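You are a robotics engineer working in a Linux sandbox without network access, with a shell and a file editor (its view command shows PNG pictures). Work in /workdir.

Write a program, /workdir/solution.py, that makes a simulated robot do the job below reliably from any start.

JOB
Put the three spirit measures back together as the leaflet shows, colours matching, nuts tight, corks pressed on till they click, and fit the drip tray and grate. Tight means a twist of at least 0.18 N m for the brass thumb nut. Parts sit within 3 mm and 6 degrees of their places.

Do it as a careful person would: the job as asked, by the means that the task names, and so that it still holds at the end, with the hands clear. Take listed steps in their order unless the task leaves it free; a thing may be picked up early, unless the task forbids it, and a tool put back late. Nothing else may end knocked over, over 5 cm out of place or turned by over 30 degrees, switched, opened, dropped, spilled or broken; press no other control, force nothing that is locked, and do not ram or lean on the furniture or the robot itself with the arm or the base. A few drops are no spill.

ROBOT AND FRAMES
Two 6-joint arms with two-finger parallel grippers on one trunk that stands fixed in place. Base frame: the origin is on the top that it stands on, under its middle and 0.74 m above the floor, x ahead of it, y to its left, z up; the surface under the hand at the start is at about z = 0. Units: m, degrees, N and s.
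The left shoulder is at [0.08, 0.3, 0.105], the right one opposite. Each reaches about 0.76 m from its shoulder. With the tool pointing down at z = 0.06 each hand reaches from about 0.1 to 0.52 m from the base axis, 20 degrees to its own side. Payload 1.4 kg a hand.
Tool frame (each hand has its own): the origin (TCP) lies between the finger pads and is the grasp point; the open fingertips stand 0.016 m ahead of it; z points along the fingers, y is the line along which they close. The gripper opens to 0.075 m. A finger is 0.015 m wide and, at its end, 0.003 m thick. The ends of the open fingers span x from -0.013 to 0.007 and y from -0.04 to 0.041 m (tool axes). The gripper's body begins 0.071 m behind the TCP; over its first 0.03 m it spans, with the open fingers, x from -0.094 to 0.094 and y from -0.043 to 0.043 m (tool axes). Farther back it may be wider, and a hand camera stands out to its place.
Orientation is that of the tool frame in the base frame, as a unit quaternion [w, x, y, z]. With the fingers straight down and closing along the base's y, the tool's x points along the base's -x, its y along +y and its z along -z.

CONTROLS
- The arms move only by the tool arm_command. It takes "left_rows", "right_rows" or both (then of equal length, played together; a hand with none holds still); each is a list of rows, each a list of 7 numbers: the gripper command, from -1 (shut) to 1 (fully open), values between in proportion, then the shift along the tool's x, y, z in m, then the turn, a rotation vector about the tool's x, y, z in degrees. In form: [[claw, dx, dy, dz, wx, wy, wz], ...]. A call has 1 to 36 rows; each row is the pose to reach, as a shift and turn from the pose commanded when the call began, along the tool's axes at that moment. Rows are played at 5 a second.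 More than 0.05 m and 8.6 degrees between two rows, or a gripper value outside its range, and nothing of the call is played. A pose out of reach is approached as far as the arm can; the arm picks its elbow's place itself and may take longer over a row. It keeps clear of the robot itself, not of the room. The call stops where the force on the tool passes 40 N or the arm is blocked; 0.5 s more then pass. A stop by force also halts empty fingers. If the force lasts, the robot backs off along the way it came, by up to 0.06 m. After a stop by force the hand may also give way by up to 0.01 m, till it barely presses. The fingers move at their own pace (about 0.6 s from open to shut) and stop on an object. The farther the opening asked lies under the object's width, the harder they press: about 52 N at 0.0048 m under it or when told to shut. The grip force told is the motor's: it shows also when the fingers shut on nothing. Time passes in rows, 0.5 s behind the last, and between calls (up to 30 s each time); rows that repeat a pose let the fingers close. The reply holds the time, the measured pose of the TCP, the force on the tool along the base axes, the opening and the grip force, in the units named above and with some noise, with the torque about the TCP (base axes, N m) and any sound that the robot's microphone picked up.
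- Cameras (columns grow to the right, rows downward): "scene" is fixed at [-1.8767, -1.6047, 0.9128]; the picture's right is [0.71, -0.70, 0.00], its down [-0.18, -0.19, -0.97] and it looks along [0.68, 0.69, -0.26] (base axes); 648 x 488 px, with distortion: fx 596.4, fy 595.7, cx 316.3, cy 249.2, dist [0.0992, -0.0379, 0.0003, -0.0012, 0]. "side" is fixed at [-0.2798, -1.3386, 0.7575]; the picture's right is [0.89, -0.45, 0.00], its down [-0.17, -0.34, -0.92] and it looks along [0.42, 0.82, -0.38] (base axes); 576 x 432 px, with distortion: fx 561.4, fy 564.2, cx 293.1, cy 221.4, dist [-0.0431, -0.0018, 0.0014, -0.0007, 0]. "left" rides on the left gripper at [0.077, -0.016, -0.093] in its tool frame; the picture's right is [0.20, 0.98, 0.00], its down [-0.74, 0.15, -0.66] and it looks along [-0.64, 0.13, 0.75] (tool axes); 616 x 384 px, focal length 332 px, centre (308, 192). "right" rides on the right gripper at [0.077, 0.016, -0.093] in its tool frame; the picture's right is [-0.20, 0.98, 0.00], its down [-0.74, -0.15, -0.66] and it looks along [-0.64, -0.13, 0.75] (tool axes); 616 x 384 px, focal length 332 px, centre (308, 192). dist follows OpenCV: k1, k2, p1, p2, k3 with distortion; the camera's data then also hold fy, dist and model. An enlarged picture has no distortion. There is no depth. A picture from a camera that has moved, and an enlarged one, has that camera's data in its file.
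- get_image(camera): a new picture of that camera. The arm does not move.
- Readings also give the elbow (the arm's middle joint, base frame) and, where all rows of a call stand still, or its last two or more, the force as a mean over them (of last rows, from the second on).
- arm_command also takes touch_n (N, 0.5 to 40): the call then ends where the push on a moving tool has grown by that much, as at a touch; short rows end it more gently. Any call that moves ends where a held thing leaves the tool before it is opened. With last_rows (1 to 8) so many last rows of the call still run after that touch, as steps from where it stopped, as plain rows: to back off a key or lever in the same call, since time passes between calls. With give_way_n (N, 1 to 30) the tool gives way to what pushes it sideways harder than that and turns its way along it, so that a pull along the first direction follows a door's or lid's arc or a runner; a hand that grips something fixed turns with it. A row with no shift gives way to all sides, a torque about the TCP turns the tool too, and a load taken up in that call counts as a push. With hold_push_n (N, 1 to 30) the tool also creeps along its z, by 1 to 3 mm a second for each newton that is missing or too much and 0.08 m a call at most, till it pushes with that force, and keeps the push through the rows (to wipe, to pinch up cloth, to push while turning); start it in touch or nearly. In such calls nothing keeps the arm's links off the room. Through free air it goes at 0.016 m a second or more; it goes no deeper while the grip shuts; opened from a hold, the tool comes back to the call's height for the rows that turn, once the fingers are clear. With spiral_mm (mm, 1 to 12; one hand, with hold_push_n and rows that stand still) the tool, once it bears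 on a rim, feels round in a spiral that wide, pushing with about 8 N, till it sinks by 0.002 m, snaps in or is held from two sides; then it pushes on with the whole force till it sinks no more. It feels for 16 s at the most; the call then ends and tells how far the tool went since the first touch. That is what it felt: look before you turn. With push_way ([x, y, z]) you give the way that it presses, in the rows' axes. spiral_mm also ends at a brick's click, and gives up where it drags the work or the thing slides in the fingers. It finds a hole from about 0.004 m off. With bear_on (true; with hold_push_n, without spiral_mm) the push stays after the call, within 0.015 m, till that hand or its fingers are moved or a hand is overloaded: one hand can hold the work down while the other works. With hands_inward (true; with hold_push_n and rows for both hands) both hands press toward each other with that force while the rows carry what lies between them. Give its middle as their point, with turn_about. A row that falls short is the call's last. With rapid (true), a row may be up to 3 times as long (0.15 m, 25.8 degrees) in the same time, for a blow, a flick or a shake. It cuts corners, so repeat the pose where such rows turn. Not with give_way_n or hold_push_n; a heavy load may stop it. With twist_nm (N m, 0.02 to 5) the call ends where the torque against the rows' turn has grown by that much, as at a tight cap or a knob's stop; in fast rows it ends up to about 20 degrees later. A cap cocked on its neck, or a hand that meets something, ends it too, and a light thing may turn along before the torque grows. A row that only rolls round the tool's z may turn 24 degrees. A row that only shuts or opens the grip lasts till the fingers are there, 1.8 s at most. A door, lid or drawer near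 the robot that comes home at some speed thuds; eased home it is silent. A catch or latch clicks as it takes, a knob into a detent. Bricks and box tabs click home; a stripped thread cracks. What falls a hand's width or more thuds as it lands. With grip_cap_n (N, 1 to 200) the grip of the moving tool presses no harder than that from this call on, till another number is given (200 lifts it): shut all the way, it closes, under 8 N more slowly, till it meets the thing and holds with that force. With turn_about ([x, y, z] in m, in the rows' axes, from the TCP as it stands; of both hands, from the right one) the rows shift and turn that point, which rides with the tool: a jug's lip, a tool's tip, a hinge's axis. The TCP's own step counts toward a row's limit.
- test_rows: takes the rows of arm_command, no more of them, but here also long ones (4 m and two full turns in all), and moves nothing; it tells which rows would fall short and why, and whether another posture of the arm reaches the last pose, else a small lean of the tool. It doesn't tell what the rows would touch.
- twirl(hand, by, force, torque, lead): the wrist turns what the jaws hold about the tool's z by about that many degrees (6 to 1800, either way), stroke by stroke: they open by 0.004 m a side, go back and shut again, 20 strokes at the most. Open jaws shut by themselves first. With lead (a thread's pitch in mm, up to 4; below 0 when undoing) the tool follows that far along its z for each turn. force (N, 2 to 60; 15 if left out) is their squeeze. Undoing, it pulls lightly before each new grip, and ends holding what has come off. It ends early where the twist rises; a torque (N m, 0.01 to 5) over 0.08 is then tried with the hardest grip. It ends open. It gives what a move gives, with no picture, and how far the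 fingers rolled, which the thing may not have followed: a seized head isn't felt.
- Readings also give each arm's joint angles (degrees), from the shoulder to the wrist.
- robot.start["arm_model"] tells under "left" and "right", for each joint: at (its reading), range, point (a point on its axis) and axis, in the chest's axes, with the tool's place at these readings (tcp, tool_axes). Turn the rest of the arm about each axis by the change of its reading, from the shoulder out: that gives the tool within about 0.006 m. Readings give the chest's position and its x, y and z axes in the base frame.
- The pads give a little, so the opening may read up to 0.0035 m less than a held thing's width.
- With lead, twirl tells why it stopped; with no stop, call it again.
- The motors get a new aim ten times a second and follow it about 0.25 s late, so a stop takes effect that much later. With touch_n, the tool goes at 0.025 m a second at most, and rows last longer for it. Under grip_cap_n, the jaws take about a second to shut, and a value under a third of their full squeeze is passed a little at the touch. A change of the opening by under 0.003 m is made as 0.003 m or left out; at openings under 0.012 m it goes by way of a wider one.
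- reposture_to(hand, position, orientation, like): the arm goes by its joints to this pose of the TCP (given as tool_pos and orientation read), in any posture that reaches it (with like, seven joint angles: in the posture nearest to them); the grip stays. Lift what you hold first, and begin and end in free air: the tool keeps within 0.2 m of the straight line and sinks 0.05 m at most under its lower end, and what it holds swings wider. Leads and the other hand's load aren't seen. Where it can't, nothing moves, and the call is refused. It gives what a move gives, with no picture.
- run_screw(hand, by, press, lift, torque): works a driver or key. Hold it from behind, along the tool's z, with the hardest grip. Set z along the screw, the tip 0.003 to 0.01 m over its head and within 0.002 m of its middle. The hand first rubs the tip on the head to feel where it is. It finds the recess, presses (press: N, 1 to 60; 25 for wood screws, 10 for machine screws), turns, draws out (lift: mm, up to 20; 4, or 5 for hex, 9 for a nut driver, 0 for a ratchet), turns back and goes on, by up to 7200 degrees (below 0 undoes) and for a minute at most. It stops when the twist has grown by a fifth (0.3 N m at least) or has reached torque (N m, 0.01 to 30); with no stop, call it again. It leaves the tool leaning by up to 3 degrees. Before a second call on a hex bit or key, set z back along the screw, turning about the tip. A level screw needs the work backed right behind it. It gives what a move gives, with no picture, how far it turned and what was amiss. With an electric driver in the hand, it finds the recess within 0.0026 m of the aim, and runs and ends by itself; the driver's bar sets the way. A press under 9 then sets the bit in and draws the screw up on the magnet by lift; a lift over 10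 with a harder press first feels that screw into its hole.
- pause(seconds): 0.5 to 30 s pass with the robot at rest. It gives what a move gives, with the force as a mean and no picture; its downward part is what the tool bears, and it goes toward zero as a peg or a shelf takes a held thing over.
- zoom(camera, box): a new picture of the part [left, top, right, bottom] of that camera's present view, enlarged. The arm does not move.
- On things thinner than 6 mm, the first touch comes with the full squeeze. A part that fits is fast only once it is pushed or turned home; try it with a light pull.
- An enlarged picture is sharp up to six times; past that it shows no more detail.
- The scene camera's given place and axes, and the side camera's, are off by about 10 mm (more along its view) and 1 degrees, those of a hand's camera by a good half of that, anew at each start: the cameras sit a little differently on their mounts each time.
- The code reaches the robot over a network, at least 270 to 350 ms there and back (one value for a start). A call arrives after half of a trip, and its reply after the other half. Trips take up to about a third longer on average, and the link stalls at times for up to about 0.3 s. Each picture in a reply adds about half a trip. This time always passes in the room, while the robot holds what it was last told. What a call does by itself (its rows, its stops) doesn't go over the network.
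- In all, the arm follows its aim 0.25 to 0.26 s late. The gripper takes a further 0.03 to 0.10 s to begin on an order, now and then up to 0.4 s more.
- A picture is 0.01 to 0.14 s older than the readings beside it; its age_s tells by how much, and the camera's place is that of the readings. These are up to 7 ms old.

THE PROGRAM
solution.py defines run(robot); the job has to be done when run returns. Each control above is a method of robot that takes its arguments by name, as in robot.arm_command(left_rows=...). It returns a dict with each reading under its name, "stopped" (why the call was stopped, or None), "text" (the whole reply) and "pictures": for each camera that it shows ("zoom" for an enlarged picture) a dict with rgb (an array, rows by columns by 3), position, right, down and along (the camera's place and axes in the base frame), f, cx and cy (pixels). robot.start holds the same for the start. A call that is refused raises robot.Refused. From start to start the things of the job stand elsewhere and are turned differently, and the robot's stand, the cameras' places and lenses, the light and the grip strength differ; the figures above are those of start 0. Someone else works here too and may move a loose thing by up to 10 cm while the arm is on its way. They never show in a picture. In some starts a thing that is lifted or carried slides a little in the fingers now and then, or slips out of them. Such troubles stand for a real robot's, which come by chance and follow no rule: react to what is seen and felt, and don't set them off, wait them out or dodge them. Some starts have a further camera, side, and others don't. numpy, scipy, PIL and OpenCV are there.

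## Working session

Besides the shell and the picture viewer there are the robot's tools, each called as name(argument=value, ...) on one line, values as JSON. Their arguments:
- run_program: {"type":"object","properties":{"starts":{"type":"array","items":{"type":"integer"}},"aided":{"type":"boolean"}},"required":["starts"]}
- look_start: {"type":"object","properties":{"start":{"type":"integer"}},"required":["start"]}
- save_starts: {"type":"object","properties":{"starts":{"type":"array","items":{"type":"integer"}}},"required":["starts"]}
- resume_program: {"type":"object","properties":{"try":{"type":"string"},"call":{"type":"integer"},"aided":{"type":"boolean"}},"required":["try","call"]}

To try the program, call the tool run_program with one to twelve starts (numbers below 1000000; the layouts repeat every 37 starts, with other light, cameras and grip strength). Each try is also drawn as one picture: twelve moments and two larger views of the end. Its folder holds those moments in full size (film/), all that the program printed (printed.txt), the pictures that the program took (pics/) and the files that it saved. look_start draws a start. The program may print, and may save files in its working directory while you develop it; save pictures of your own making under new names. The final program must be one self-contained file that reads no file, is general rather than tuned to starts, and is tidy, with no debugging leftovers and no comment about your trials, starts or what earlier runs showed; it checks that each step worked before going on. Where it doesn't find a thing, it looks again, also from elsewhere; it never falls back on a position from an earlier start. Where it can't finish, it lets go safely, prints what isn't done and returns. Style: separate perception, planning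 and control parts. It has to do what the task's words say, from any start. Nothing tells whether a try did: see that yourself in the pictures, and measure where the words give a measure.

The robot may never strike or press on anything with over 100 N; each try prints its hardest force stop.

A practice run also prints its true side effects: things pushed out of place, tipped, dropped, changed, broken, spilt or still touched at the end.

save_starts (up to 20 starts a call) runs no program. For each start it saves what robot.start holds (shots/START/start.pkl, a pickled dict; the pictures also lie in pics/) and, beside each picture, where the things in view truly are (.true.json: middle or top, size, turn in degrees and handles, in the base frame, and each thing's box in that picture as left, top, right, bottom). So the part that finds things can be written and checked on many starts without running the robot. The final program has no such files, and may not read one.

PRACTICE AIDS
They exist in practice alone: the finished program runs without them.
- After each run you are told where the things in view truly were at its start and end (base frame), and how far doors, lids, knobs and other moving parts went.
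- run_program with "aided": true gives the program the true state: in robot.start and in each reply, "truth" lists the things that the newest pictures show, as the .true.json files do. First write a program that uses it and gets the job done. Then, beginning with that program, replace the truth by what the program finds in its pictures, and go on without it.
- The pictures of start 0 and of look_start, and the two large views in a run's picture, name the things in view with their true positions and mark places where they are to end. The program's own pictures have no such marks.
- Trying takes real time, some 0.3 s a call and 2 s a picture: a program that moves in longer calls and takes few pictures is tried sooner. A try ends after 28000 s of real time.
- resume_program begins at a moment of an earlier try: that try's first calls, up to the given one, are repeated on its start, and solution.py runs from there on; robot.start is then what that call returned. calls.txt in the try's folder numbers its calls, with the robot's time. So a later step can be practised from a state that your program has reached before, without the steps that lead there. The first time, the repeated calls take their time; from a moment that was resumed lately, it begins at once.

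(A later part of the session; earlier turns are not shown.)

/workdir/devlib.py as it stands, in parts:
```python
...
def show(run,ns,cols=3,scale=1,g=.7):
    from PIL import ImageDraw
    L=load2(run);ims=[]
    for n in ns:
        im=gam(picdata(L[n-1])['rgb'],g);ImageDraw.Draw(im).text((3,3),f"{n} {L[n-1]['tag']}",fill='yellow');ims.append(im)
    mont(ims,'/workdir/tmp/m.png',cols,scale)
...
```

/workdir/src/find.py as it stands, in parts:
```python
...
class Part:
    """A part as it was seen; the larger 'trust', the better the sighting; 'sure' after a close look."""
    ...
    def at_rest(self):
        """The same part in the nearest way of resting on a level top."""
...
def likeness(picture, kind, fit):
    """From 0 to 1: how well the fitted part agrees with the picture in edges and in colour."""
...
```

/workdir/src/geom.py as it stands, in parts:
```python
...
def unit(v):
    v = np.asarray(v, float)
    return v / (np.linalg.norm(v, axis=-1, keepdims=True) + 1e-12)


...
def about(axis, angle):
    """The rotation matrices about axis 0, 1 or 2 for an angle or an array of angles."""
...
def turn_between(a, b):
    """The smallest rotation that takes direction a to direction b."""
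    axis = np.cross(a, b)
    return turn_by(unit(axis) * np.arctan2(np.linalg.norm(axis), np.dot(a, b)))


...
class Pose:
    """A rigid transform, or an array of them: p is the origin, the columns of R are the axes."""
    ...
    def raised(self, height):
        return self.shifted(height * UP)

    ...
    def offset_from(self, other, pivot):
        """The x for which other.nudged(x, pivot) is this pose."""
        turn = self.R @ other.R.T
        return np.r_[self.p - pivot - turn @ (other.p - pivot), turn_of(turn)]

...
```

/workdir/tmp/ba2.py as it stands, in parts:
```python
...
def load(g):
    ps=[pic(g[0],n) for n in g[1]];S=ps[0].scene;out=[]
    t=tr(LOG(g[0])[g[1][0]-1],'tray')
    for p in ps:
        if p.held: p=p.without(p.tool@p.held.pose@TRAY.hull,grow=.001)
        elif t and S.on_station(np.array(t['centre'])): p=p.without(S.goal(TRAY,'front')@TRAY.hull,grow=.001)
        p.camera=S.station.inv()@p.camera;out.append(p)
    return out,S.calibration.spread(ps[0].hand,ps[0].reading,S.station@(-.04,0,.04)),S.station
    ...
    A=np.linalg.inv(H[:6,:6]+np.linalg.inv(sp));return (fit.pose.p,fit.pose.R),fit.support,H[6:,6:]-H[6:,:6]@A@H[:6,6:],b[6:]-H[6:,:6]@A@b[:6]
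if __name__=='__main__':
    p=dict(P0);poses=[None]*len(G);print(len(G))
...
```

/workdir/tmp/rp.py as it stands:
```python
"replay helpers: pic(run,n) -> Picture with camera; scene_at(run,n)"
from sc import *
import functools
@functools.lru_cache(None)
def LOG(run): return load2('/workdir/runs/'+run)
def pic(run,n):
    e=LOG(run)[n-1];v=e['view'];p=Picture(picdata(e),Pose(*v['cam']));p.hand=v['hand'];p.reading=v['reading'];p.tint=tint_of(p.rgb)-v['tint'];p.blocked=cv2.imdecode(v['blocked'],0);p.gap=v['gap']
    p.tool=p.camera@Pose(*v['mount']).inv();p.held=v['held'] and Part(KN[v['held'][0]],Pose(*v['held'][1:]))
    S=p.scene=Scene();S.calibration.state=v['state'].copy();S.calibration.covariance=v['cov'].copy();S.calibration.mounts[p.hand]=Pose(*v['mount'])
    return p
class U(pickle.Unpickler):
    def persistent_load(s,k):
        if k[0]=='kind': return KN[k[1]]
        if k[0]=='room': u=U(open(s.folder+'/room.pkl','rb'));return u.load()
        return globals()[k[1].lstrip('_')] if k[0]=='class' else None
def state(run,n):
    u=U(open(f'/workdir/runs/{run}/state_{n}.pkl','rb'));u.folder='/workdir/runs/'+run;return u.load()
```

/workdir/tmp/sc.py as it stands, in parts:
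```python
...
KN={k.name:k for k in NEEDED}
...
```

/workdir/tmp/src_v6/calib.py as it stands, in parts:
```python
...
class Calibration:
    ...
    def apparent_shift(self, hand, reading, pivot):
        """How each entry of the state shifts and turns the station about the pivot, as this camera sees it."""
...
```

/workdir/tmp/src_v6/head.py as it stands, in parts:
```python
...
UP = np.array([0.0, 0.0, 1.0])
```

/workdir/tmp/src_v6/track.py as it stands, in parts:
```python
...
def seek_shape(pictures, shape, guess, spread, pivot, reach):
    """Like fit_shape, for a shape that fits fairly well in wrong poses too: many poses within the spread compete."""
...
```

```bash
cd /workdir/tmp; cat > q1.py <<'E'
from rp import *
import sys
def go(run,a,b,key,head):
    L=LOG(run)
    for n in range(a,b):
        o=L[n-1]['out']
        t=[t for t in o.get('truth',[]) if key in t['name'] and t['centre'][2]>0.17]
        h=[t for t in o.get('truth',[]) if head+' measure' in t['name']]
        print(n,L[n-1]['name'],o.get('right_tool_pos'),o.get('right_joint angles'),[(t['centre'],t.get('tilt')) for t in t],h and h[0]['centre'])
go('033_start55',1178,1197,'cork','red')
print([t['name'] for t in LOG('033_start55')[1183]['out']['truth']])
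E
python3 q1.py; cd ..; python3 -c "
from devlib import *
show('033_start55',[1179,1188,1198,1200,1212,1221],3)" && echo ok; grep -n "CORK = \|NUT = " -A6 src/things.py
```

```text
1178 arm_command [0.3561, -0.0779, 0.1928] [51.2, -19.1, 0.0, 130.2, 4.3, 128.2, 18.5] [([0.348, -0.066, 0.209], 0)] [0.345, -0.064, 0.144]
1179 zoom None None [([0.348, -0.066, 0.209], 0)] [0.345, -0.064, 0.144]
1180 get_image None None [([0.348, -0.066, 0.209], 0)] [0.345, -0.064, 0.144]
1181 arm_command [0.3564, -0.0782, 0.1917] [51.3, -19.1, 0.0, 130.8, 3.4, 128.5, 18.7] [([0.349, -0.066, 0.208], 0)] [0.345, -0.064, 0.144]
1182 arm_command [0.3556, -0.0777, 0.1917] [51.6, -19.1, 0.0, 130.9, 3.4, 129.0, 18.9] [([0.349, -0.067, 0.208], 1)] [0.345, -0.064, 0.144]
1183 arm_command [0.3535, -0.0766, 0.1903] [52.0, -19.2, 0.0, 131.0, 3.7, 129.0, 18.9] [([0.347, -0.066, 0.206], 0)] [0.345, -0.064, 0.144]
1184 arm_command [0.3531, -0.0775, 0.1914] [51.9, -19.5, 0.0, 131.0, 3.7, 128.9, 18.8] [([0.347, -0.066, 0.208], 0)] [0.345, -0.064, 0.144]
1185 arm_command [0.3598, -0.0742, 0.1872] [51.6, -18.6, 0.0, 133.7, -2.9, 129.5, 18.8] [([0.351, -0.063, 0.204], 3)] [0.345, -0.064, 0.144]
1186 arm_command [0.3606, -0.0737, 0.1875] [51.3, -18.6, 0.0, 133.7, -3.1, 129.0, 19.1] [([0.353, -0.064, 0.204], 4)] [0.345, -0.064, 0.144]
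1187 arm_command [0.3574, -0.0791, 0.1939] [51.4, -18.9, 0.0, 130.1, 4.2, 129.5, 19.4] [([0.351, -0.068, 0.21], 1)] [0.345, -0.064, 0.144]
1188 zoom None None [([0.351, -0.068, 0.21], 1)] [0.345, -0.064, 0.144]
1189 get_image None None [([0.351, -0.068, 0.21], 1)] [0.345, -0.064, 0.144]
1190 arm_command [0.3551, -0.0793, 0.1918] [52.1, -18.8, 0.0, 130.5, 4.0, 130.8, 19.6] [([0.349, -0.069, 0.208], 1)] [0.345, -0.064, 0.144]
1191 arm_command [0.3527, -0.077, 0.1918] [52.8, -18.8, 0.0, 130.6, 4.1, 131.3, 19.9] [([0.346, -0.066, 0.208], 1)] [0.345, -0.064, 0.144]
1192 arm_command [0.3515, -0.0757, 0.1912] [53.1, -18.8, 0.0, 130.6, 4.1, 131.3, 19.5] [([0.345, -0.065, 0.207], 0)] [0.345, -0.064, 0.144]
1193 arm_command [0.3556, -0.075, 0.1871] [52.9, -18.5, 0.0, 133.2, -1.3, 132.0, 19.4] [([0.347, -0.064, 0.204], 2)] [0.345, -0.064, 0.144]
1194 arm_command [0.3579, -0.075, 0.1874] [52.6, -18.4, 0.0, 133.7, -2.7, 131.8, 19.3] [([0.35, -0.064, 0.204], 3)] [0.345, -0.064, 0.144]
1195 arm_command [0.3559, -0.0771, 0.1907] [52.8, -17.7, 0.0, 130.0, 4.0, 132.5, 20.0] [([0.349, -0.067, 0.207], 2)] [0.345, -0.064, 0.144]
1196 arm_command [0.356, -0.0769, 0.1912] [52.8, -17.7, 0.0, 129.9, 4.0, 132.5, 20.0] [([0.349, -0.066, 0.207], 2)] [0.345, -0.064, 0.144]
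['blue float', 'red-banded sight tube', 'red measure head', 'orange seal ring', 'blue float', 'green-banded sight tube', 'green measure head', 'orange seal ring', 'yellow-banded sight tube', 'yellow measure head', 'black drip tray', 'steel drip grate', 'brass thumb nut', 'bottle cork', 'brass thumb nut', 'bottle cork']
ok
206:NUT = drum_kind('nut', 'yellow', 0.0133, 0.012, 0.0004, 0.0053, 25, 0.0025)
207-TUBES = {colour: tube_kind(colour, height) for colour, height in zip(COLOURS, (0.055, 0.069, 0.089))}
208-HEADS = {colour: head_kind(colour) for colour in COLOURS}
209-CORK, TRAY, GRATE = cork_kind(), tray_kind(), grate_kind()
210-NEEDED = {**dict.fromkeys((RING, FLOAT, NUT, CORK), 3), **dict.fromkeys((*TUBES.values(), *HEADS.values(), TRAY, GRATE), 1)}
211-
212-# The leaflet's steps. A place is the colour of a rod, or the front of the station.
```

```bash
cd /workdir; grep -B5 "did not close\|do not get down" runs/033_start{45,52,55,54,51,53,47}/notes.txt | grep -v station | cut -c14-170; echo; grep -h TROUBLE runs/033_start{45,52,55,54,51,53,47}/notes.txt | cut -c14- | sort | uniq -c
```

```text
t45/notes.txt-1366 check grate front [2.9 0.5 0.8] [ 2.2 -1.8  0.1] 0.68
t45/notes.txt-1366 retake grate left 8.16 38.0
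t45/notes.txt-1370 take grate left [ 0.4 -1.1 -0.3] 0.76
t45/notes.txt-1380 gripped 0.0144 51.2 [ 2.8  1.3 -5. ]
t45/notes.txt:1380 TROUBLE the fingers did not close on the grate

t52/notes.txt-  65    loose float[0.33 0.15]0.96 ring[0.47 0.15]0.86 ring[0.38 0.3 ]0.80 float[0.51 0.33]0.75 tray[0.61 0.02]0.70 grate[ 0.2  -0.43]0.81 gree
t52/notes.txt-  68 inspect ring -> ring [0.459 0.153 0.001] [0. 0. 1.] 0.69
t52/notes.txt-  68 move ring left cost 3.94 lean -10.0 None
t52/notes.txt-  71 take ring left [-5.6 -4.8 -0.5] 0.53
t52/notes.txt-  81 gripped 0.0 0.1 [-4.3 -0.2  9.2]
t52/notes.txt:  81 TROUBLE the fingers did not close on the ring

t52/notes.txt- 537 == state red head red t=866 cpu=82
t52/notes.txt- 541 inspect green head -> green head [ 0.162 -0.208  0.011] [0. 0. 1.] 0.74
t52/notes.txt- 541 move green head left cost 0.42 lean 35.0 None
t52/notes.txt- 545 take green head left [-3.7 -2.9  1.8] 0.78
t52/notes.txt- 554 gripped 0.0 32.2 [ 1.5  1.9 -1. ]
t52/notes.txt: 554 TROUBLE the fingers did not close on the green head

t55/notes.txt-1472 check tray front [1.5 0.8 0.6] [-0.8  1.4  0.1] 0.6
t55/notes.txt-1472 == state tray front t=2611 cpu=157
t55/notes.txt-1477 inspect grate -> grate [ 0.526 -0.345  0.016] [0. 0. 1.] 0.79
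t55/notes.txt-1477 move grate right cost 14.77 lean -45.0 [0.18 0.06 0.  ]
t55/notes.txt-1480 take grate right [-0.887 -0.068  0.261] 0.76
t55/notes.txt:1488 TROUBLE the fingers do not get down round the grate

      1 the fingers did not close on the grate
      1 the fingers did not close on the green head
      1 the fingers did not close on the ring
      1 the fingers do not get down round the grate
      5 the float is no longer there
      3 the green tube is no longer there
      3 the left arm was held up: out of reach
      2 the red tube is no longer there
      1 the right arm was held up: out of reach
      1 the ring is no longer there
      4 the yellow tube is no longer there
```

```bash
cd /workdir; for s in 45 47 51 52 53 54 55; do echo == $s; grep "turned\|snap\|== state\(.*\)\(nut\|cork\|tray\|grate\)" runs/033_start$s/notes.txt | awk '/turned/{last=$0;next} /== state nut/{print last} /# heard/{print} ' | cut -c1-90 | tr '\n' '|'; echo; done; sed -n '/^class Picture/,/def edge_strength/p' src/track.py; sed -n 100,223p src/things.py
```

```text
== 45
 742 turned 17 gap 0.0 twist 0.48 0.0241 [-1.7 -3.1  0. ]| 911 turned 17 gap 0.2 twist 0.34 0.0241 [ 2.7 -0.5  1.3]|1062 turned 18 gap -0.0 twist 0.33 0.0241 [ 0.1 -3.4 -0.6]|1116   # heard: snap|1168   # heard: snap|1222   # heard: snap|
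== 47
 748 turned 17 gap 0.2 twist 0.39 0.024 [-5.7  3.  -1.3]| 902 turned 17 gap -0.1 twist 0.36 0.024 [ 3.3 -0.5  1.2]|1046 turned 19 gap 0.1 twist 0.38 0.024 [ 1.7 -0.9  2.4]|1094   # heard: snap|1146   # heard: snap|1226   # heard: snap|
== 51
 714 turned 17 gap 0.0 twist 0.53 0.0241 [ 1.2 -3.7  1.6]| 886 turned 17 gap 0.2 twist 0.39 0.0241 [-0.8 -3.3  4.9]|1018 turned 17 gap 0.3 twist 0.43 0.0241 [ 0.2 -2.1 -1.4]|1095   # heard: snap|1235   # heard: snap|1358   # heard: snap|
== 52
 824 turned 18 gap 0.1 twist 0.39 0.0248 [-0.1 -3.5  4.5]| 993 turned 17 gap -0.0 twist 0.34 0.024 [-0.5 -2.4  1.7]|1127 turned 18 gap -0.4 twist 0.56 0.0245 [ 1.8 -2.4  2.9]|1205   # heard: snap|1259   # heard: snap|1316   # heard: snap|
== 53
 697 turned 17 gap 0.4 twist 0.36 0.024 [ 0.9 -2.8  0.9]| 825 turned 17 gap 0.3 twist 0.7 0.024 [-1.3 -4.2 -1.6]| 964 turned 18 gap 0.0 twist 0.45 0.0243 [-1.6 -1.6  2. ]|1025   # heard: snap|1103   # heard: snap|1160   # heard: snap|
== 54
 726 turned 17 gap 0.2 twist 0.44 0.0244 [ 1.2 -4.5  2.9]| 891 turned 17 gap 0.1 twist 0.34 0.0253 [ 0.  -4.4 -3.1]|1028 turned 18 gap -0.2 twist 0.35 0.0246 [ 3.1 -2.9  2.1]|1087   # heard: snap|1177   # heard: snap|1234   # heard: snap|
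== 55
 815 turned 17 gap 0.1 twist 0.33 0.0241 [-4.6  1.7  0.2]| 983 turned 17 gap 0.0 twist 0.51 0.0241 [3.7 0.  2.3]|1124 turned 18 gap 0.1 twist 0.36 0.0244 [ 1.9 -1.6  1.8]|1250   # heard: snap|1307   # heard: snap|1416   # heard: snap|
class Picture:
    """One picture with its lens; 'camera' is the camera's pose in whichever frame the caller works in."""

    def __init__(self, data, camera):
        self.rgb = np.asarray(data['rgb'])[:, :, :3]
        self.f, self.centre = data['f'], np.array([data['cx'], data['cy']]) - 0.5
        self.size = np.array(self.rgb.shape[1::-1])
        self.camera, self.maps = camera, {}
        self.blocked = np.zeros(self.rgb.shape[:2], np.uint8)
        self.tone = np.log(cv2.GaussianBlur(self.rgb.astype(np.float32), (0, 0), 0.7) + 20)

    def project(self, points):
        local = self.camera.inv() @ points
        depth = np.maximum(local[..., 2:], 1e-3)
        return self.centre + self.f * local[..., :2] / depth

    def ray(self, pixels):
        xy = (np.asarray(pixels, float) - self.centre) / self.f
        return np.concatenate([xy, np.ones(xy.shape[:-1] + (1,))], axis=-1) @ self.camera.R.T

    def on_level(self, pixels, z):
        ray = self.ray(pixels)
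        return self.camera.p + ray * ((z - self.camera.p[2]) / ray[..., 2:])

    def shows(self, pixels, border=3):
        """Which of the pixels lie in the picture and clear of the hand."""
        inside = ((pixels >= border) & (pixels <= self.size - 1 - border)).all(-1)
        u, v = np.clip(pixels, 0, self.size - 1).round().astype(int).T
        return inside & (self.blocked[v, u].T == 0)

    def block(self, points, grow=0.0):
        """Marks the outline of a convex body, given by its corners, as hidden."""
        local = self.camera.inv() @ points
        local = local[local[:, 2] > 0.005]
        if len(local) > 2:
            pixels = np.clip(self.centre + self.f * local[:, :2] / local[:, 2:], -2e4, 2e4)
            hull = cv2.convexHull(pixels.round().astype(np.int32))
            cv2.fillConvexPoly(self.blocked, hull, 1)
            cv2.polylines(self.blocked, [hull], True, 1, 3 + round(2 * grow * self.f / local[:, 2].mean()))

    def block_balls(self, centres, radii, within):
        """Marks those of the balls as hidden that are nearer than 'within'."""
        for centre, radius in zip(self.camera.inv() @ centres, radii):
            if 0.02 < centre[2] and np.linalg.norm(centre) < within:
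                pixel = self.centre + self.f * centre[:2] / centre[2]
                cv2.circle(self.blocked, pixel.round().astype(int).tolist(), int(self.f * (radius + 0.001) / centre[2]), 1, -1)

    def without(self, *bodies, grow=0.0):
        """A copy in which these convex bodies count as hidden as well."""
        picture = copy.copy(self)
        picture.blocked = self.blocked.copy()
        for corners in bodies:
            picture.block(corners, grow)
        return picture

    def sample(self, image, pixels):
        pixels = pixels.astype(np.float32)
        return cv2.remap(image, pixels[..., 0], pixels[..., 1], cv2.INTER_LINEAR, borderMode=cv2.BORDER_REPLICATE)

    def edge_strength(self, pixels, normals, reach):
        self.round = half_size[0] == half_size[1]
        self.reversible = self.round and len(rests) == 2
        self.turned_over = Pose((0, 0, height), about(1, np.pi))
        self.middle = np.array([0, 0, height / 2])
        around = np.radians(np.arange(0, 360, 30 if self.round else 90) + 45)
        rim = np.c_[np.cos(around), np.sin(around)] * half_size * (1.04 if self.round else 2 ** 0.5)
        self.hull = np.array([(x, y, z) for x, y in rim for z in (0, height)])
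        cells = [max(1, round(size / 0.016)) for size in (2 * half_size[0], 2 * half_size[1], height)]
        grid = itertools.product(*[(np.arange(n) + 0.5) / n - 0.5 for n in cells])
        self.cells = np.array([c for c in grid if not self.round or np.hypot(*c[:2]) < 0.4]) * (*2 * self.half_size, height)
        self.cells += self.middle
        self.cell_radius = min(0.011, 0.7 * height)

    def width_in(self, grasp):
        """How wide the part is between the fingers, for a tool pose in its frame or an array of them."""
        return np.where(np.abs(grasp.R[..., 2, 1]) > 0.7, self.height, self.width)


def grasp_at(point, heading, lean, floor, depth=0.009):
    """The tool with the given point between its pads, raised where its tips would reach below 'floor'."""
    tool = Pose(point, tool_axes(heading, lean)) @ Pose((0.003, 0, -depth))
    return tool.raised(max(0.0, floor - (tool @ FINGER_TIP)[:, 2].min()))


def round_kind(name, colour, profile, rings, squeeze, hold, floor, depth=0.009, reversible=True, more_grasps=()):
    radius, height = np.max(profile, axis=0)
    grasps = [grasp_at((0, 0, hold), 0, lean, floor, depth) for lean in LEANS] + list(more_grasps)
    turned_over = Pose((0, 0, height), about(1, np.pi))
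    spins = [Pose(R=about(2, spin)) for spin in np.radians(np.arange(0, 360, 10))]
    rests = [Pose(), Pose((-height / 2, 0, radius), about(1, np.pi / 2))] + [turned_over] * (not reversible)
    return Kind(name, colour, Shape().turned(profile, rings), (radius, radius), height, 2 * radius, squeeze, grasps,
                spins, rests)


def drum_kind(name, colour, radius, height, chamfer, hole, squeeze, floor):
    low, high = chamfer, height - chamfer
    rings = [(radius, low, 1), (radius, high, 1), (radius - chamfer, height, 0.4), (radius - chamfer, 0, 0.4),
             (hole, height, 1), (hole, 0, 1)]
    profile = [(radius - chamfer, 0), (radius, low), (radius, high), (radius - chamfer, height)]
    return round_kind(name, colour, profile, rings, squeeze, height / 2, floor)


def tube_kind(colour, height):
    radius = 0.01955
    rings = [(radius, z, weight) for edge, weight in ((0, 0.3), (BAND[0], 1), (BAND[1], 1)) for z in (edge, height - edge)]
    return round_kind(colour + ' tube', colour, [(radius, 0), (radius, height)], rings, 20, height - 0.028, 0.01, depth=0.005)


def head_kind(colour):
    profile = [(0.015, 0), (0.015, 0.002), (0.0152, 0.004), (0.0152, 0.0075), (0.02145, 0.0075), (0.02145, 0.0194), (0.0209, 0.02)]
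    rings = [(0.02145, 0.0075, 1), (0.02145, 0.0194, 1), (0.0209, 0.02, 0.4), (0.00555, 0.02, 1), (0.0145, 0, 0.3)]
    return round_kind(colour + ' head', colour, profile, rings, 30, 0.0135, 0.005, reversible=False)


def cork_kind():
    profile = [(0.0112, 0), (0.01155, 0.0174), (0.0089, 0.0298)]
    rings = [(0.0112, 0, 1), (0.01155, 0.0174, 0.5), (0.0089, 0.0298, 1), (0.0042, 0, 1), (0.0028, 0.0298, 1)]
    by_ends = [Pose((0, 0, 0.0149), about(0, turn)) @ Pose((0.003, 0, -0.009)) for turn in (np.pi / 2, -np.pi / 2)]
    return round_kind('cork', 'tan', profile, rings, 200, 0.011, 0.002, reversible=False, more_grasps=by_ends)


def long_kind(name, shape, half_size, height, holds, floor):
    """Each hold is a point near one end and the heading of the thin wall that is pinched there; the other end has its like."""
    grasps = [grasp_at(np.multiply(point, (1, end, 1)), heading + turn, lean, floor) for point, heading in holds
              for end in (1, -1) for turn in (0, np.pi) for lean in np.radians(np.arange(-60, 61, 7.5))]
    rests = [Pose(), Pose((-height / 2, 0, half_size[0]), about(1, np.pi / 2))]
    return Kind(name, None, shape, half_size, height, 0.003, 200, grasps, [Pose(), Pose(R=about(2, np.pi))], rests)


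def tray_kind():
    (x, y), top, bead, wall, floor = (0.02715, 0.11), 0.0172, 0.001, 0.0029, 0.0037
    shape = Shape()
    shape.box((-x, -y, 0), (x, y, floor), bead, weight=0)
    for side in (1, -1):
        shape.box((side * (x - bead) - bead, -y, 0), (side * (x - bead) + bead, y, top), bead, weight=0)
        shape.box((-x, side * (y - bead) - bead, 0), (x, side * (y - bead) + bead, top), bead, weight=0)
        for inset, z, radius, weight in ((bead, top - bead, bead, 1), (bead, bead, bead, 1), (wall, floor, 0, 0.5)):
            shape.line((side * (x - inset), -0.104, z), (side * (x - inset), 0.104, z), radius, 0.004, weight)
            shape.line((-0.021, side * (y - inset), z), (0.021, side * (y - inset), z), radius, 0.002, 1.5 * weight)
    holds = [((-0.026, 0.075, 0.013), np.pi / 2), ((-0.026, 0.093, 0.013), np.pi / 2), ((0, 0.1087, 0.013), 0)]
    return long_kind('tray', shape, (x, y), top, holds, 0.0065)


def grate_kind():
    shape, half, end, top = Shape(), 0.0027, 0.1055, 0.0128
    for x in np.arange(-2, 3) * 0.01028:
        shape.box((x - half, -end, GRATE_LEGS), (x + half, end, top), weight=0)
        for side in (1, -1):
            shape.line((x + side * half, -0.103, top), (x + side * half, 0.103, top), step=0.006)
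            shape.line((x - 0.0018, side * end, top), (x + 0.0018, side * end, top), weight=2)
    for y in (0.0426, -0.0426):
        shape.box((-0.0014, y - 0.0109, top), (0.0014, y + 0.0109, 0.026), step=0.0021, weight=1.5)
    for y in (-0.1006, 0, 0.1006):
        shape.box((-0.0225, y - 0.0019, 0), (0.0225, y + 0.0019, GRATE_LEGS), step=0.004, weight=0.4)
        for side in (1, -1):
            shape.line((-0.021, y + side * 0.0019, GRATE_LEGS), (0.021, y + side * 0.0019, GRATE_LEGS), step=0.003)
    return long_kind('grate', shape, (0.0233, end), 0.026, [((0, 0.0426, 0.021), np.pi / 2)], 0.0158)


SPIGOT, TRAY_FLOOR, GRATE_LEGS = 0.007, 0.0034, 0.01
NUT_REST, CORK_GAP = 0.008, 0.0053      # a loose nut over its head; a pressed cork over its nut
PITCH = 0.00125
BAND = (0.0112, 0.0158)         # of a tube, from either end
LEANS = np.radians(np.arange(-175, 181, 5))
RING = drum_kind('ring', 'orange', 0.02205, 0.008, 0.0005, 0.0157, 8, 0.001)
FLOAT = drum_kind('float', 'blue', 0.0105, 0.0171, 0.0006, 0.00585, 25, 0.003)
NUT = drum_kind('nut', 'yellow', 0.0133, 0.012, 0.0004, 0.0053, 25, 0.0025)
TUBES = {colour: tube_kind(colour, height) for colour, height in zip(COLOURS, (0.055, 0.069, 0.089))}
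HEADS = {colour: head_kind(colour) for colour in COLOURS}
CORK, TRAY, GRATE = cork_kind(), tray_kind(), grate_kind()
NEEDED = {**dict.fromkeys((RING, FLOAT, NUT, CORK), 3), **dict.fromkeys((*TUBES.values(), *HEADS.values(), TRAY, GRATE), 1)}

# The leaflet's steps. A place is the colour of a rod, or the front of the station.
STEPS = [(kinds[colour] if isinstance(kinds, dict) else kinds, colour)
         for kinds in (RING, FLOAT, TUBES, HEADS, NUT, CORK) for colour in COLOURS] + [(TRAY, 'front'), (GRATE, 'front')]


def goal_of(kind, place):
    """Where a part belongs, in the station's frame."""
    if not kind.round:
        return Pose((TRAY_X, 0, PLATE_HIGH[2] + TRAY_FLOOR * (kind is GRATE)))
    stack = [RING, TUBES[place], HEADS[place], NUT, CORK]
    feet = np.cumsum([BEAM_HIGH[2], RING.height, stack[1].height - SPIGOT, stack[2].height, NUT.height + CORK_GAP])
    return Pose((0, ROD_Y[place], SEAT_TOP if kind is FLOAT else feet[stack.index(kind)]))
```

```bash
cd /workdir; cp -r src tmp/src_v7; sed -n '/^def best_shifts/,/^def match_edges/p' src/track.py; cd tmp; cat > tk.py <<'E'
from rp import *
import re,glob,time
def cases():
    for f in sorted(glob.glob('/workdir/runs/033_*/notes.txt')):
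        run=f.split('/')[-2];last=None;re_=False
        for l in open(f):
            m=re.match(r' *(\d+) inspect .* -> (.*?) \[(.*?)\] \[(.*?)\]',l)
            if m: last=(m.group(2),np.array(m.group(3).split(),float),np.array(m.group(4).split(),float))
            if ' retake ' in l: last=None
            m=re.match(r' *(\d+) take (.*?) (left|right) \[(.*?)\] (\S+)',l)
            if m and last and KN[m.group(2)].round:
                k=KN[m.group(2)];ax=last[2];R=turn_between(UP,unit(ax)) if ax[2]>-.9 else about(1,np.pi)
                yield run,int(m.group(1)),k,Pose(last[1]-R@k.middle,R),float(m.group(5)),np.array(m.group(4).split(),float)
def new(p,k,pose):
    mid=pose@k.middle
    spread=np.diag([.012,.012,.01,.035,.035,.25])**2
    fit=seek_shape([p],k.shape,pose,spread,mid,0.03)
    return Part(k,fit.pose,likeness(p,k,fit))
if __name__=='__main__':
  for i,(run,n,k,pose,tr,off) in enumerate(cases()):
    if tr>0.66 and i%6: continue
    p=pic(run,n);t=time.time();s=new(p,k,pose);mid=pose@k.middle
    S=p.scene.calibration.spread(p.hand,p.reading,mid)
    print(run[-2:],n,k.name,'old',tr,off,'new',round(s.trust,2),((s.middle-mid)*1000).round(1),'tilt',np.degrees(np.arccos(s.pose.R[:,2]@pose.R[:,2])).round(1),'sig',(np.sqrt(np.diag(S))*np.repeat((1000,57.3),3)).round(1),'%.1fs'%(time.time()-t))
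E
python3 tk.py
```

```text
def best_shifts(picture, shape, poses, reach, covariance):
    """The poses, each moved across the view by up to reach (m) to where its edges fit the picture best; the best first.

    Along the line of sight they are put where the covariance of the place makes it likeliest."""
    shown = picture.view_of(shape, poses[0])[1]
    local = picture.camera.inv() @ (shown.mean(0) if len(shown) else poses[0].p)
    depth = max(0.03, local[2])
    across = np.c_[np.eye(2), -local[:2] / depth] @ picture.camera.R.T
    to_space = covariance @ across.T @ np.linalg.inv(across @ covariance @ across.T)
    span = reach * picture.f / depth
    scale = 0.75 ** max(0, round(np.log(24 / span) / np.log(0.75)))
    k = int(span * scale) + 1
    grid = np.mgrid[-k:k + 1, -k:k + 1].reshape(2, -1).T
    shifts, liking = grid @ to_space.T * depth / picture.f / scale, 1 - 0.1 * (grid ** 2).sum(1) / k ** 2
    steps = (shifts @ picture.camera.R).T[:, :, None].astype(np.float32)
    maps = np.pad(picture.edge_maps(scale), ((0, 0), (1, 1), (1, 1)), constant_values=0.15)
    found = [(0.0, poses[0])]
    for pose in poses:
        index, points, _, normals = picture.view_of(shape, pose)
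        if len(index) >= 8:
            x, y, z = (picture.camera.inv() @ points).T[:, None].astype(np.float32) + steps
            zoom = np.float32(scale * picture.f) / z.clip(0.01)
            u, v = ((along * zoom + np.float32((middle + 0.5) * scale + 1)).clip(0, size - 1).astype(np.int32)
                    for along, middle, size in zip((x, y), picture.centre, maps.shape[:0:-1]))
            bins = np.round(np.arctan2(normals[:, 1], normals[:, 0]) * 8 / np.pi).astype(np.int32) % 8
            weights = shape.rows[index, 7].astype(np.float32)
            score = maps.take((bins * maps.shape[1] + v) * maps.shape[2] + u) @ weights * liking / (weights.sum() + 10)
            found.append((score.max(), pose.shifted(shifts[score.argmax()])))
    return [pose for _, pose in sorted(found, key=lambda pair: -pair[0])]


def match_edges(picture, shape, pose, blur):
45 72 ring old 0.78 [-4.2  0.8  1.2] new 0.78 [-4.7  0.9  1.3] tilt 1.1 sig [3.5 2.2 3.  0.5 0.8 0.4] 1.2s
45 159 ring old 0.04 [  6.3 -23.7   0.5] new 0.05 [-27.9 -25.5   4.5] tilt 0.2 sig [2.8 2.6 6.6 0.5 0.9 0.4] 1.0s
45 234 float old 0.8 [-1.  -0.9  2.6] new 0.8 [-0.8 -0.9  2.6] tilt 0.4 sig [2.6 2.4 2.9 0.5 0.4 0.4] 0.8s
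45 350 red tube old 0.3 [ 8.3 14.4  5.7] new 0.71 [-1.   1.2 11.2] tilt 1.6 sig [2.2 2.4 3.  0.6 0.4 0.4] 1.3s
45 358 red tube old 0.25 [14.   0.7  3.7] new 0.74 [-2.1 -0.9 10.5] tilt 2.2 sig [2.3 2.5 3.1 0.6 0.4 0.4] 1.3s
45 410 green tube old 0.72 [-3.4  1.9  3.9] new 0.73 [-3.4  1.6  3.6] tilt 1.6 sig [2.6 2.  3.3 0.4 0.7 0.3] 1.2s
45 453 yellow tube old 0.48 [ 7.6 10.8  5.9] new 0.69 [-0.1  1.9  8.5] tilt 1.4 sig [2.3 2.4 3.1 0.5 0.4 0.4] 1.1s
45 753 nut old 0.73 [ 2.7 -0.4  4.8] new 0.73 [ 2.8 -0.   5.1] tilt 0.8 sig [2.5 2.2 2.9 0.4 0.5 0.4] 0.8s
47 110 ring old 0.85 [-1.5 -0.2  0.7] new 0.85 [-1.5  0.2  0.5] tilt 0.2 sig [1.9 2.6 2.7 0.6 0.4 0.4] 1.0s
47 291 float old 0.03 [-5.6 -7.9 -1.6] new 0.03 [-1.6 -9.8 -4.6] tilt 0.1 sig [2.3 2.6 3.2 0.5 0.4 0.4] 0.8s
47 301 float old 0.85 [ 0.865  0.899 -0.005] new 0.85 [1.3 0.9 0.4] tilt 0.8 sig [2.5 2.4 3.1 0.5 0.5 0.4] 0.8s
47 433 yellow tube old 0.33 [7.5 4.4 3. ] new 0.75 [ 3.8 -2.6  7.9] tilt 0.6 sig [2.6 2.3 4.  0.6 0.4 0.4] 1.4s
47 441 yellow tube old 0.36 [-1.7  8.4  2.1] new 0.74 [ 1.6 -0.9  8.9] tilt 0.7 sig [2.8 2.1 4.1 0.6 0.5 0.4] 1.4s
47 449 yellow tube old 0.24 [ 7.  -3.1  2.5] new 0.74 [ 1.1 -6.6  7.3] tilt 0.7 sig [2.5 2.4 4.  0.6 0.4 0.4] 1.4s
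47 457 yellow tube old 0.41 [2.5 9.4 8.4] new 0.75 [ 2.3 -0.6  8.1] tilt 0.2 sig [2.8 2.  3.9 0.5 0.5 0.4] 1.1s
47 465 yellow tube old 0.66 [ 0.  -1.2  1.7] new 0.66 [-0.6 -1.2  1.6] tilt 0.8 sig [2.4 1.4 4.4 0.7 0.6 0.3] 1.7s
47 760 nut old 0.68 [3.  0.1 9.8] new 0.68 [2.9 0.2 9.9] tilt 0.8 sig [2.8 2.2 4.4 0.6 0.4 0.4] 0.9s
47 1105 cork old 0.65 [3.8 1.8 0.4] new 0.66 [4.2 1.9 0.7] tilt 0.6 sig [2.2 2.5 2.9 0.5 0.5 0.4] 0.5s
48 72 ring old 0.83 [-1.1 -1.7  0.6] new 0.83 [-1.4 -2.1  0.4] tilt 1.3 sig [5.3 2.1 3.  0.5 1.1 0.5] 1.0s
49 165 ring old 0.8 [-2.3 -0.6  1.1] new 0.81 [-2.1 -0.9  1.4] tilt 1.4 sig [2.5 2.1 1.8 0.5 0.5 0.4] 0.9s
49 404 yellow tube old 0.68 [-3.   4.3  3.9] new 0.68 [-3.3  3.9  3.4] tilt 0.5 sig [2.4 2.1 2.6 0.5 0.5 0.4] 1.2s
49 571 nut old 0.2 [ 3.7 -1.1  1.3] new 0.17 [25.4 -1.4  5.9] tilt 0.5 sig [2.6 2.3 2.4 0.4 0.5 0.4] 0.8s
49 713 nut old 0.29 [ 0.8 -3.9 -1.2] new 0.18 [13.2 -6.8 13. ] tilt 0.4 sig [2.6 2.3 2.4 0.4 0.5 0.4] 0.7s
49 721 nut old 0.18 [ 3.7 -1.7  1.5] new 0.15 [23.2 -3.7 10.9] tilt 0.7 sig [2.6 2.3 2.4 0.4 0.5 0.4] 0.8s
49 729 nut old 0.25 [ 2.7 -1.5  1.5] new 0.18 [18.8 -7.1 11.9] tilt 0.4 sig [2.6 2.3 2.4 0.4 0.5 0.4] 0.8s
49 737 nut old 0.19 [ 3.4 -2.1  1.2] new 0.2 [24.6 -3.1  7.2] tilt 1.1 sig [2.6 2.3 2.4 0.4 0.5 0.4] 0.7s
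49 745 nut old 0.18 [ 3.2 -2.6  0.5] new 0.17 [20.5 -3.1 13. ] tilt 0.5 sig [2.6 2.3 2.4 0.4 0.5 0.4] 0.7s
49 753 nut old 0.21 [ 4.2 -2.   0.3] new 0.16 [22.8 -5.  10.6] tilt 0.4 sig [2.6 2.3 2.4 0.4 0.5 0.4] 0.7s
49 761 nut old 0.26 [ 3.  -2.1  0.5] new 0.19 [19.6 -5.7 10.4] tilt 0.3 sig [2.6 2.3 2.4 0.4 0.5 0.4] 0.8s
49 769 nut old 0.14 [-0.2 18.  -3.1] new 0.19 [ 9.5 24.6  7.3] tilt 0.6 sig [2.6 2.3 2.4 0.4 0.5 0.4] 0.8s
50 143 ring old 0.81 [-0.1 -0.6 -2.6] new 0.82 [-0.5 -0.4 -2.3] tilt 1.7 sig [2.3 2.7 4.3 0.6 0.5 0.4] 0.9s
51 178 float old 0.66 [ -0.3  -3.8 -12.8] new 0.84 [ -2.3  -1.7 -14.4] tilt 1.9 sig [3.  2.6 5.9 0.7 0.5 0.4] 0.8s
51 392 yellow tube old 0.7 [-6.6  6.7  0.9] new 0.7 [-6.4  6.9  1. ] tilt 1.1 sig [2.4 2.1 2.4 0.5 0.5 0.4] 1.4s
51 897 nut old 0.73 [-4.4 -1.1 -1.4] new 0.73 [-4.2 -1.1 -1.3] tilt 0.4 sig [2.6 2.1 2.5 0.4 0.6 0.4] 0.7s
51 1286 cork old 0.81 [ 1.8  0.3 -2.4] new 0.81 [ 1.4  0.1 -2.4] tilt 0.2 sig [2.3 2.7 1.4 0.6 0.5 0.4] 0.5s
52 71 ring old 0.53 [-5.6 -4.8 -0.5] new 0.73 [-7.2 -6.8 -4.8] tilt 2.1 sig [3.4 3.4 4.3 0.7 0.8 0.5] 1.0s
52 181 ring old 0.79 [-0.9  7.6  6.7] new 0.8 [-0.8  7.5  6.6] tilt 0.6 sig [2.7 2.8 5.3 0.8 0.6 0.4] 0.9s
52 455 yellow tube old 0.63 [-5.   2.  -0.1] new 0.62 [-4.7  3.3 -0.1] tilt 1.7 sig [2.8 2.4 4.7 0.6 0.4 0.4] 1.1s
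52 835 nut old 0.73 [2.6 1.7 3.2] new 0.74 [2.6 1.3 3.4] tilt 0.5 sig [2.6 2.2 2.9 0.4 0.6 0.4] 0.7s
53 71 ring old 0.83 [-3.2 -2.8 -0.7] new 0.84 [-2.8 -2.7 -0.7] tilt 2.1 sig [3.5 4.7 3.4 1.1 0.9 0.5] 0.9s
53 279 red tube old 0.82 [ 2.2 -0.8  2.4] new 0.82 [ 2.  -0.8  2.1] tilt 0.1 sig [2.3 2.5 3.8 0.4 0.6 0.4] 1.0s
53 512 yellow head old 0.8 [-2.1 -1.4  1.1] new 0.8 [-2.6 -1.3  1.4] tilt 1.5 sig [2.2 2.4 2.4 0.5 0.4 0.4] 1.0s
53 709 nut old 0.66 [ 1.1 -2.1  5.6] new 0.67 [ 1.4 -2.5  5.8] tilt 0.9 sig [2.3 2.3 2.4 0.5 0.4 0.4] 0.8s
53 1061 cork old 0.77 [-2.9  0.7 -1.4] new 0.78 [-3.2  0.4 -1.3] tilt 1.3 sig [2.4 3.  2.  0.6 0.5 0.4] 0.5s
54 144 ring old 0.66 [ 2.2 -0.7 -0. ] new 0.66 [ 2.2 -1.1 -0.4] tilt 0.1 sig [2.5 2.5 3.  0.4 0.5 0.4] 1.2s
54 211 float old 0.07 [-3.5 21.5 -4.5] new 0.06 [ -1.8  13.  -10.7] tilt 0.5 sig [2.7 2.2 2.4 0.4 0.6 0.4] 0.8s
54 428 yellow tube old 0.8 [ 2.5 -0.3  3.5] new 0.8 [ 2.6 -0.3  3.7] tilt 0.3 sig [1.7 2.4 2.2 0.6 0.4 0.4] 1.3s
54 902 nut old 0.73 [-5.2 -2.   1.9] new 0.75 [-5.2 -2.5  1.6] tilt 1.7 sig [2.7 1.8 1.8 0.4 0.6 0.4] 0.8s
55 72 ring old 0.5 [  1.7  -4.5 -12.5] new 0.83 [  1.6  -4.5 -18.2] tilt 0.9 sig [3.3 4.2 7.7 1.4 0.8 0.4] 1.0s
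55 108 ring old 0.82 [-1.4 -1.3 -0.3] new 0.82 [-1.3 -1.5 -0.6] tilt 0.8 sig [2.8 2.3 4.1 0.5 0.6 0.4] 1.0s
55 222 float old 0.42 [11.9 12.9 12.9] new 0.83 [ 0.4  3.  19. ] tilt 2.4 sig [2.7 2.5 4.7 0.6 0.4 0.4] 0.8s
55 265 float old 0.34 [16.6 16.5  8.7] new 0.84 [ 0.9  2.7 18.9] tilt 2.3 sig [2.7 2.5 4.7 0.6 0.4 0.4] 0.8s
55 273 float old 0.13 [9.7 3.4 4.7] new 0.85 [ 4.5  5.6 23.2] tilt 1.3 sig [2.6 2.5 4.7 0.6 0.4 0.4] 0.8s
55 387 green tube old 0.28 [15.4 13.7  4.7] new 0.7 [ 2.3  2.4 10.9] tilt 0.9 sig [2.4 2.4 3.4 0.5 0.4 0.4] 1.3s
55 395 green tube old 0.28 [22.3 -3.4  5. ] new 0.75 [ 6.4 -0.8 15.5] tilt 1.7 sig [2.2 2.4 3.4 0.6 0.4 0.4] 1.1s
55 403 green tube old 0.3 [ 8.3 20.9  5.3] new 0.72 [ 2.   5.3 10.9] tilt 0.7 sig [2.5 2.2 3.3 0.5 0.5 0.4] 1.2s
55 462 yellow tube old 0.65 [-3.7  1.9  7.1] new 0.66 [-3.5  1.3  7.6] tilt 0.7 sig [2.4 2.2 3.3 0.4 0.6 0.4] 1.1s
55 651 nut old 0.73 [-5.2  0.7  4.2] new 0.73 [-5.3  0.8  4.2] tilt 0.1 sig [2.3 2.6 2.8 0.5 0.4 0.4] 0.8s
55 1318 cork old 0.6 [3.2 1.2 1.4] new 0.59 [3.7 1.6 1.3] tilt 0.8 sig [2.3 2.4 3.2 0.4 0.5 0.4] 0.5s
```

```bash
cd /workdir/tmp; cat > tk2.py <<'E'
from tk import *
out=[]
for run,n,k,pose,tr,off in cases():
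    p=pic(run,n);s=new(p,k,pose)
    if s.trust<0.6: continue
    rest=s.at_rest();low=(rest.pose@k.hull)[:,2].min()
    true=rest.pose.raised(-low)
    c=p.scene.calibration
    H=c.apparent_shift(p.hand,p.reading,s.middle);H[:,:3]=0
    out.append((run,n,k.name,p.hand,s.pose.offset_from(true,s.middle),H,c.covariance.astype(float),c.state,p.reading,s.middle,s.trust))
pickle.dump(out,open('tk2.pkl','wb'));print(len(out))
E
time python3 tk2.py; cat > tk3.py <<'E'
import pickle,numpy as np
np.set_printoptions(precision=1,suppress=True,linewidth=150)
D=pickle.load(open('tk2.pkl','rb'))
for run in sorted({d[0] for d in D}):
    for hand in ('left','right'):
        print(run[-2:],hand,' '.join('%s%+.0f(%.0f)'%(d[2].split()[-1][0],d[4][2]*1000,1000*np.sqrt((d[5]@d[6]@d[5].T)[2,2])) for d in D if d[0]==run and d[3]==hand))
z=np.array([d[4][2] for d in D]);print('rms',np.sqrt((z**2).mean())*1000,'mean',z.mean()*1000)
for k in ('ring','float','tube','head','nut','cork'):
    z=np.array([d[4] for d in D if k in d[2]]);print(k,len(z),z[:,2].mean()*1000,z[:,2].std()*1000,np.degrees(z[:,3:5].std(0)))
E
python3 tk3.py
```

```text
180
45 left r-2(3) r-3(4) f+4(3) t+4(2) n+4(3)
45 right r+2(3) r+1(3) r+1(6) f+5(4) f+2(2) t+7(3) t+7(3) t+1(3) t+5(3) h+0(2) h+2(1) h-1(2) n+2(3) n+0(3) c+0(1) c-2(2) c-0(3)
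47 left f+2(3) f-0(3) n+8(4) n+8(4) c+0(2)
47 right r+5(11) r+1(3) r+1(3) f+3(3) f+3(3) t+1(4) t+4(2) t+5(4) t+5(4) t+6(4) t+6(4) t-1(4) h+0(3) h+3(2) h+0(2) n+2(2) c+0(1) c+2(3) c+1(3)
48 left r+0(3)
48 right r-3(5) r-3(5)
49 left r+0(2) r-1(2) f+0(3) f+1(2) t+1(2) h+0(3) h-1(3) n+3(4)
49 right r+2(3) r+0(2) f+0(5) t-1(4) t+4(3) h-2(2) n+0(2) n-1(2)
50 left r-1(9) r-1(2) r-4(4) f+2(2) f-2(2)
50 right 
51 left r+0(4) r-2(2) f-4(3) t+0(2) t-1(1) h+4(3) n+2(4) n+7(3) c-2(3) c-1(3) c+1(2)
51 right r+7(7) f-19(6) f-12(4) t+0(2) t+2(2) h-2(2) h-2(2) n-5(2) c+5(3) c+2(2) c-3(1) c+0(1)
52 left r-8(4) r-4(2) r-5(2) r-7(2) f-8(4) f+1(3) t+2(3) t-2(3) h+2(3) h+1(4) n+4(2) c+3(3) c-2(2)
52 right r+10(5) f+0(5) t+3(5) h-1(3) h-2(2) n-3(3) n-1(2) c+1(1) c-1(2)
53 left r-1(3) r-3(3) r-0(2) f+1(2) f+1(4) t-0(4) t+4(2) t+0(3) h+3(4) h+3(2) h+5(2) n+4(3) n+3(2) n+2(3)
53 right f+2(5) h-1(2) c-2(2) c+1(3) c+2(2) c-0(2)
54 left r-3(2) r-4(3) r-4(3) f+4(3) t-1(2)
54 right r-0(2) f+9(3) f+4(5) t+6(3) t+4(2) h-1(2) h-1(2) h-1(3) n+0(2) n-0(2) n+3(2) c-2(3) c+0(2) c-1(1) c-2(2)
55 left f+0(4) f-0(2) f+0(2) t+1(4) t+2(2) n+3(3) c-0(3)
55 right r-20(8) r+0(4) r+3(2) f+19(5) f+19(5) f+20(5) f+4(3) t+8(3) t+13(3) t+8(3) t+8(3) h+1(2) h+1(2) h+1(2) n+2(2) n+3(2) c+4(2) c+1(2)
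rms 4.756188046252054 mean 1.0853510792027146
ring 36 -1.2287955902924732 4.726825526511557 [1. 1.]
float 31 1.9895509527903774 7.57659310387396 [0.9 0.6]
tube 34 3.2705843695914423 3.451875776578449 [0.7 0.6]
head 26 0.47065515280262415 2.0229368645269754 [0.7 0.6]
nut 24 2.100785684143525 3.0264690073714964 [0.4 0.6]
cork 29 0.1402757590377276 1.8900024710285137 [83.2 32.5]
real	3m0.344s
user	5m16.367s
sys	0m2.126s
```

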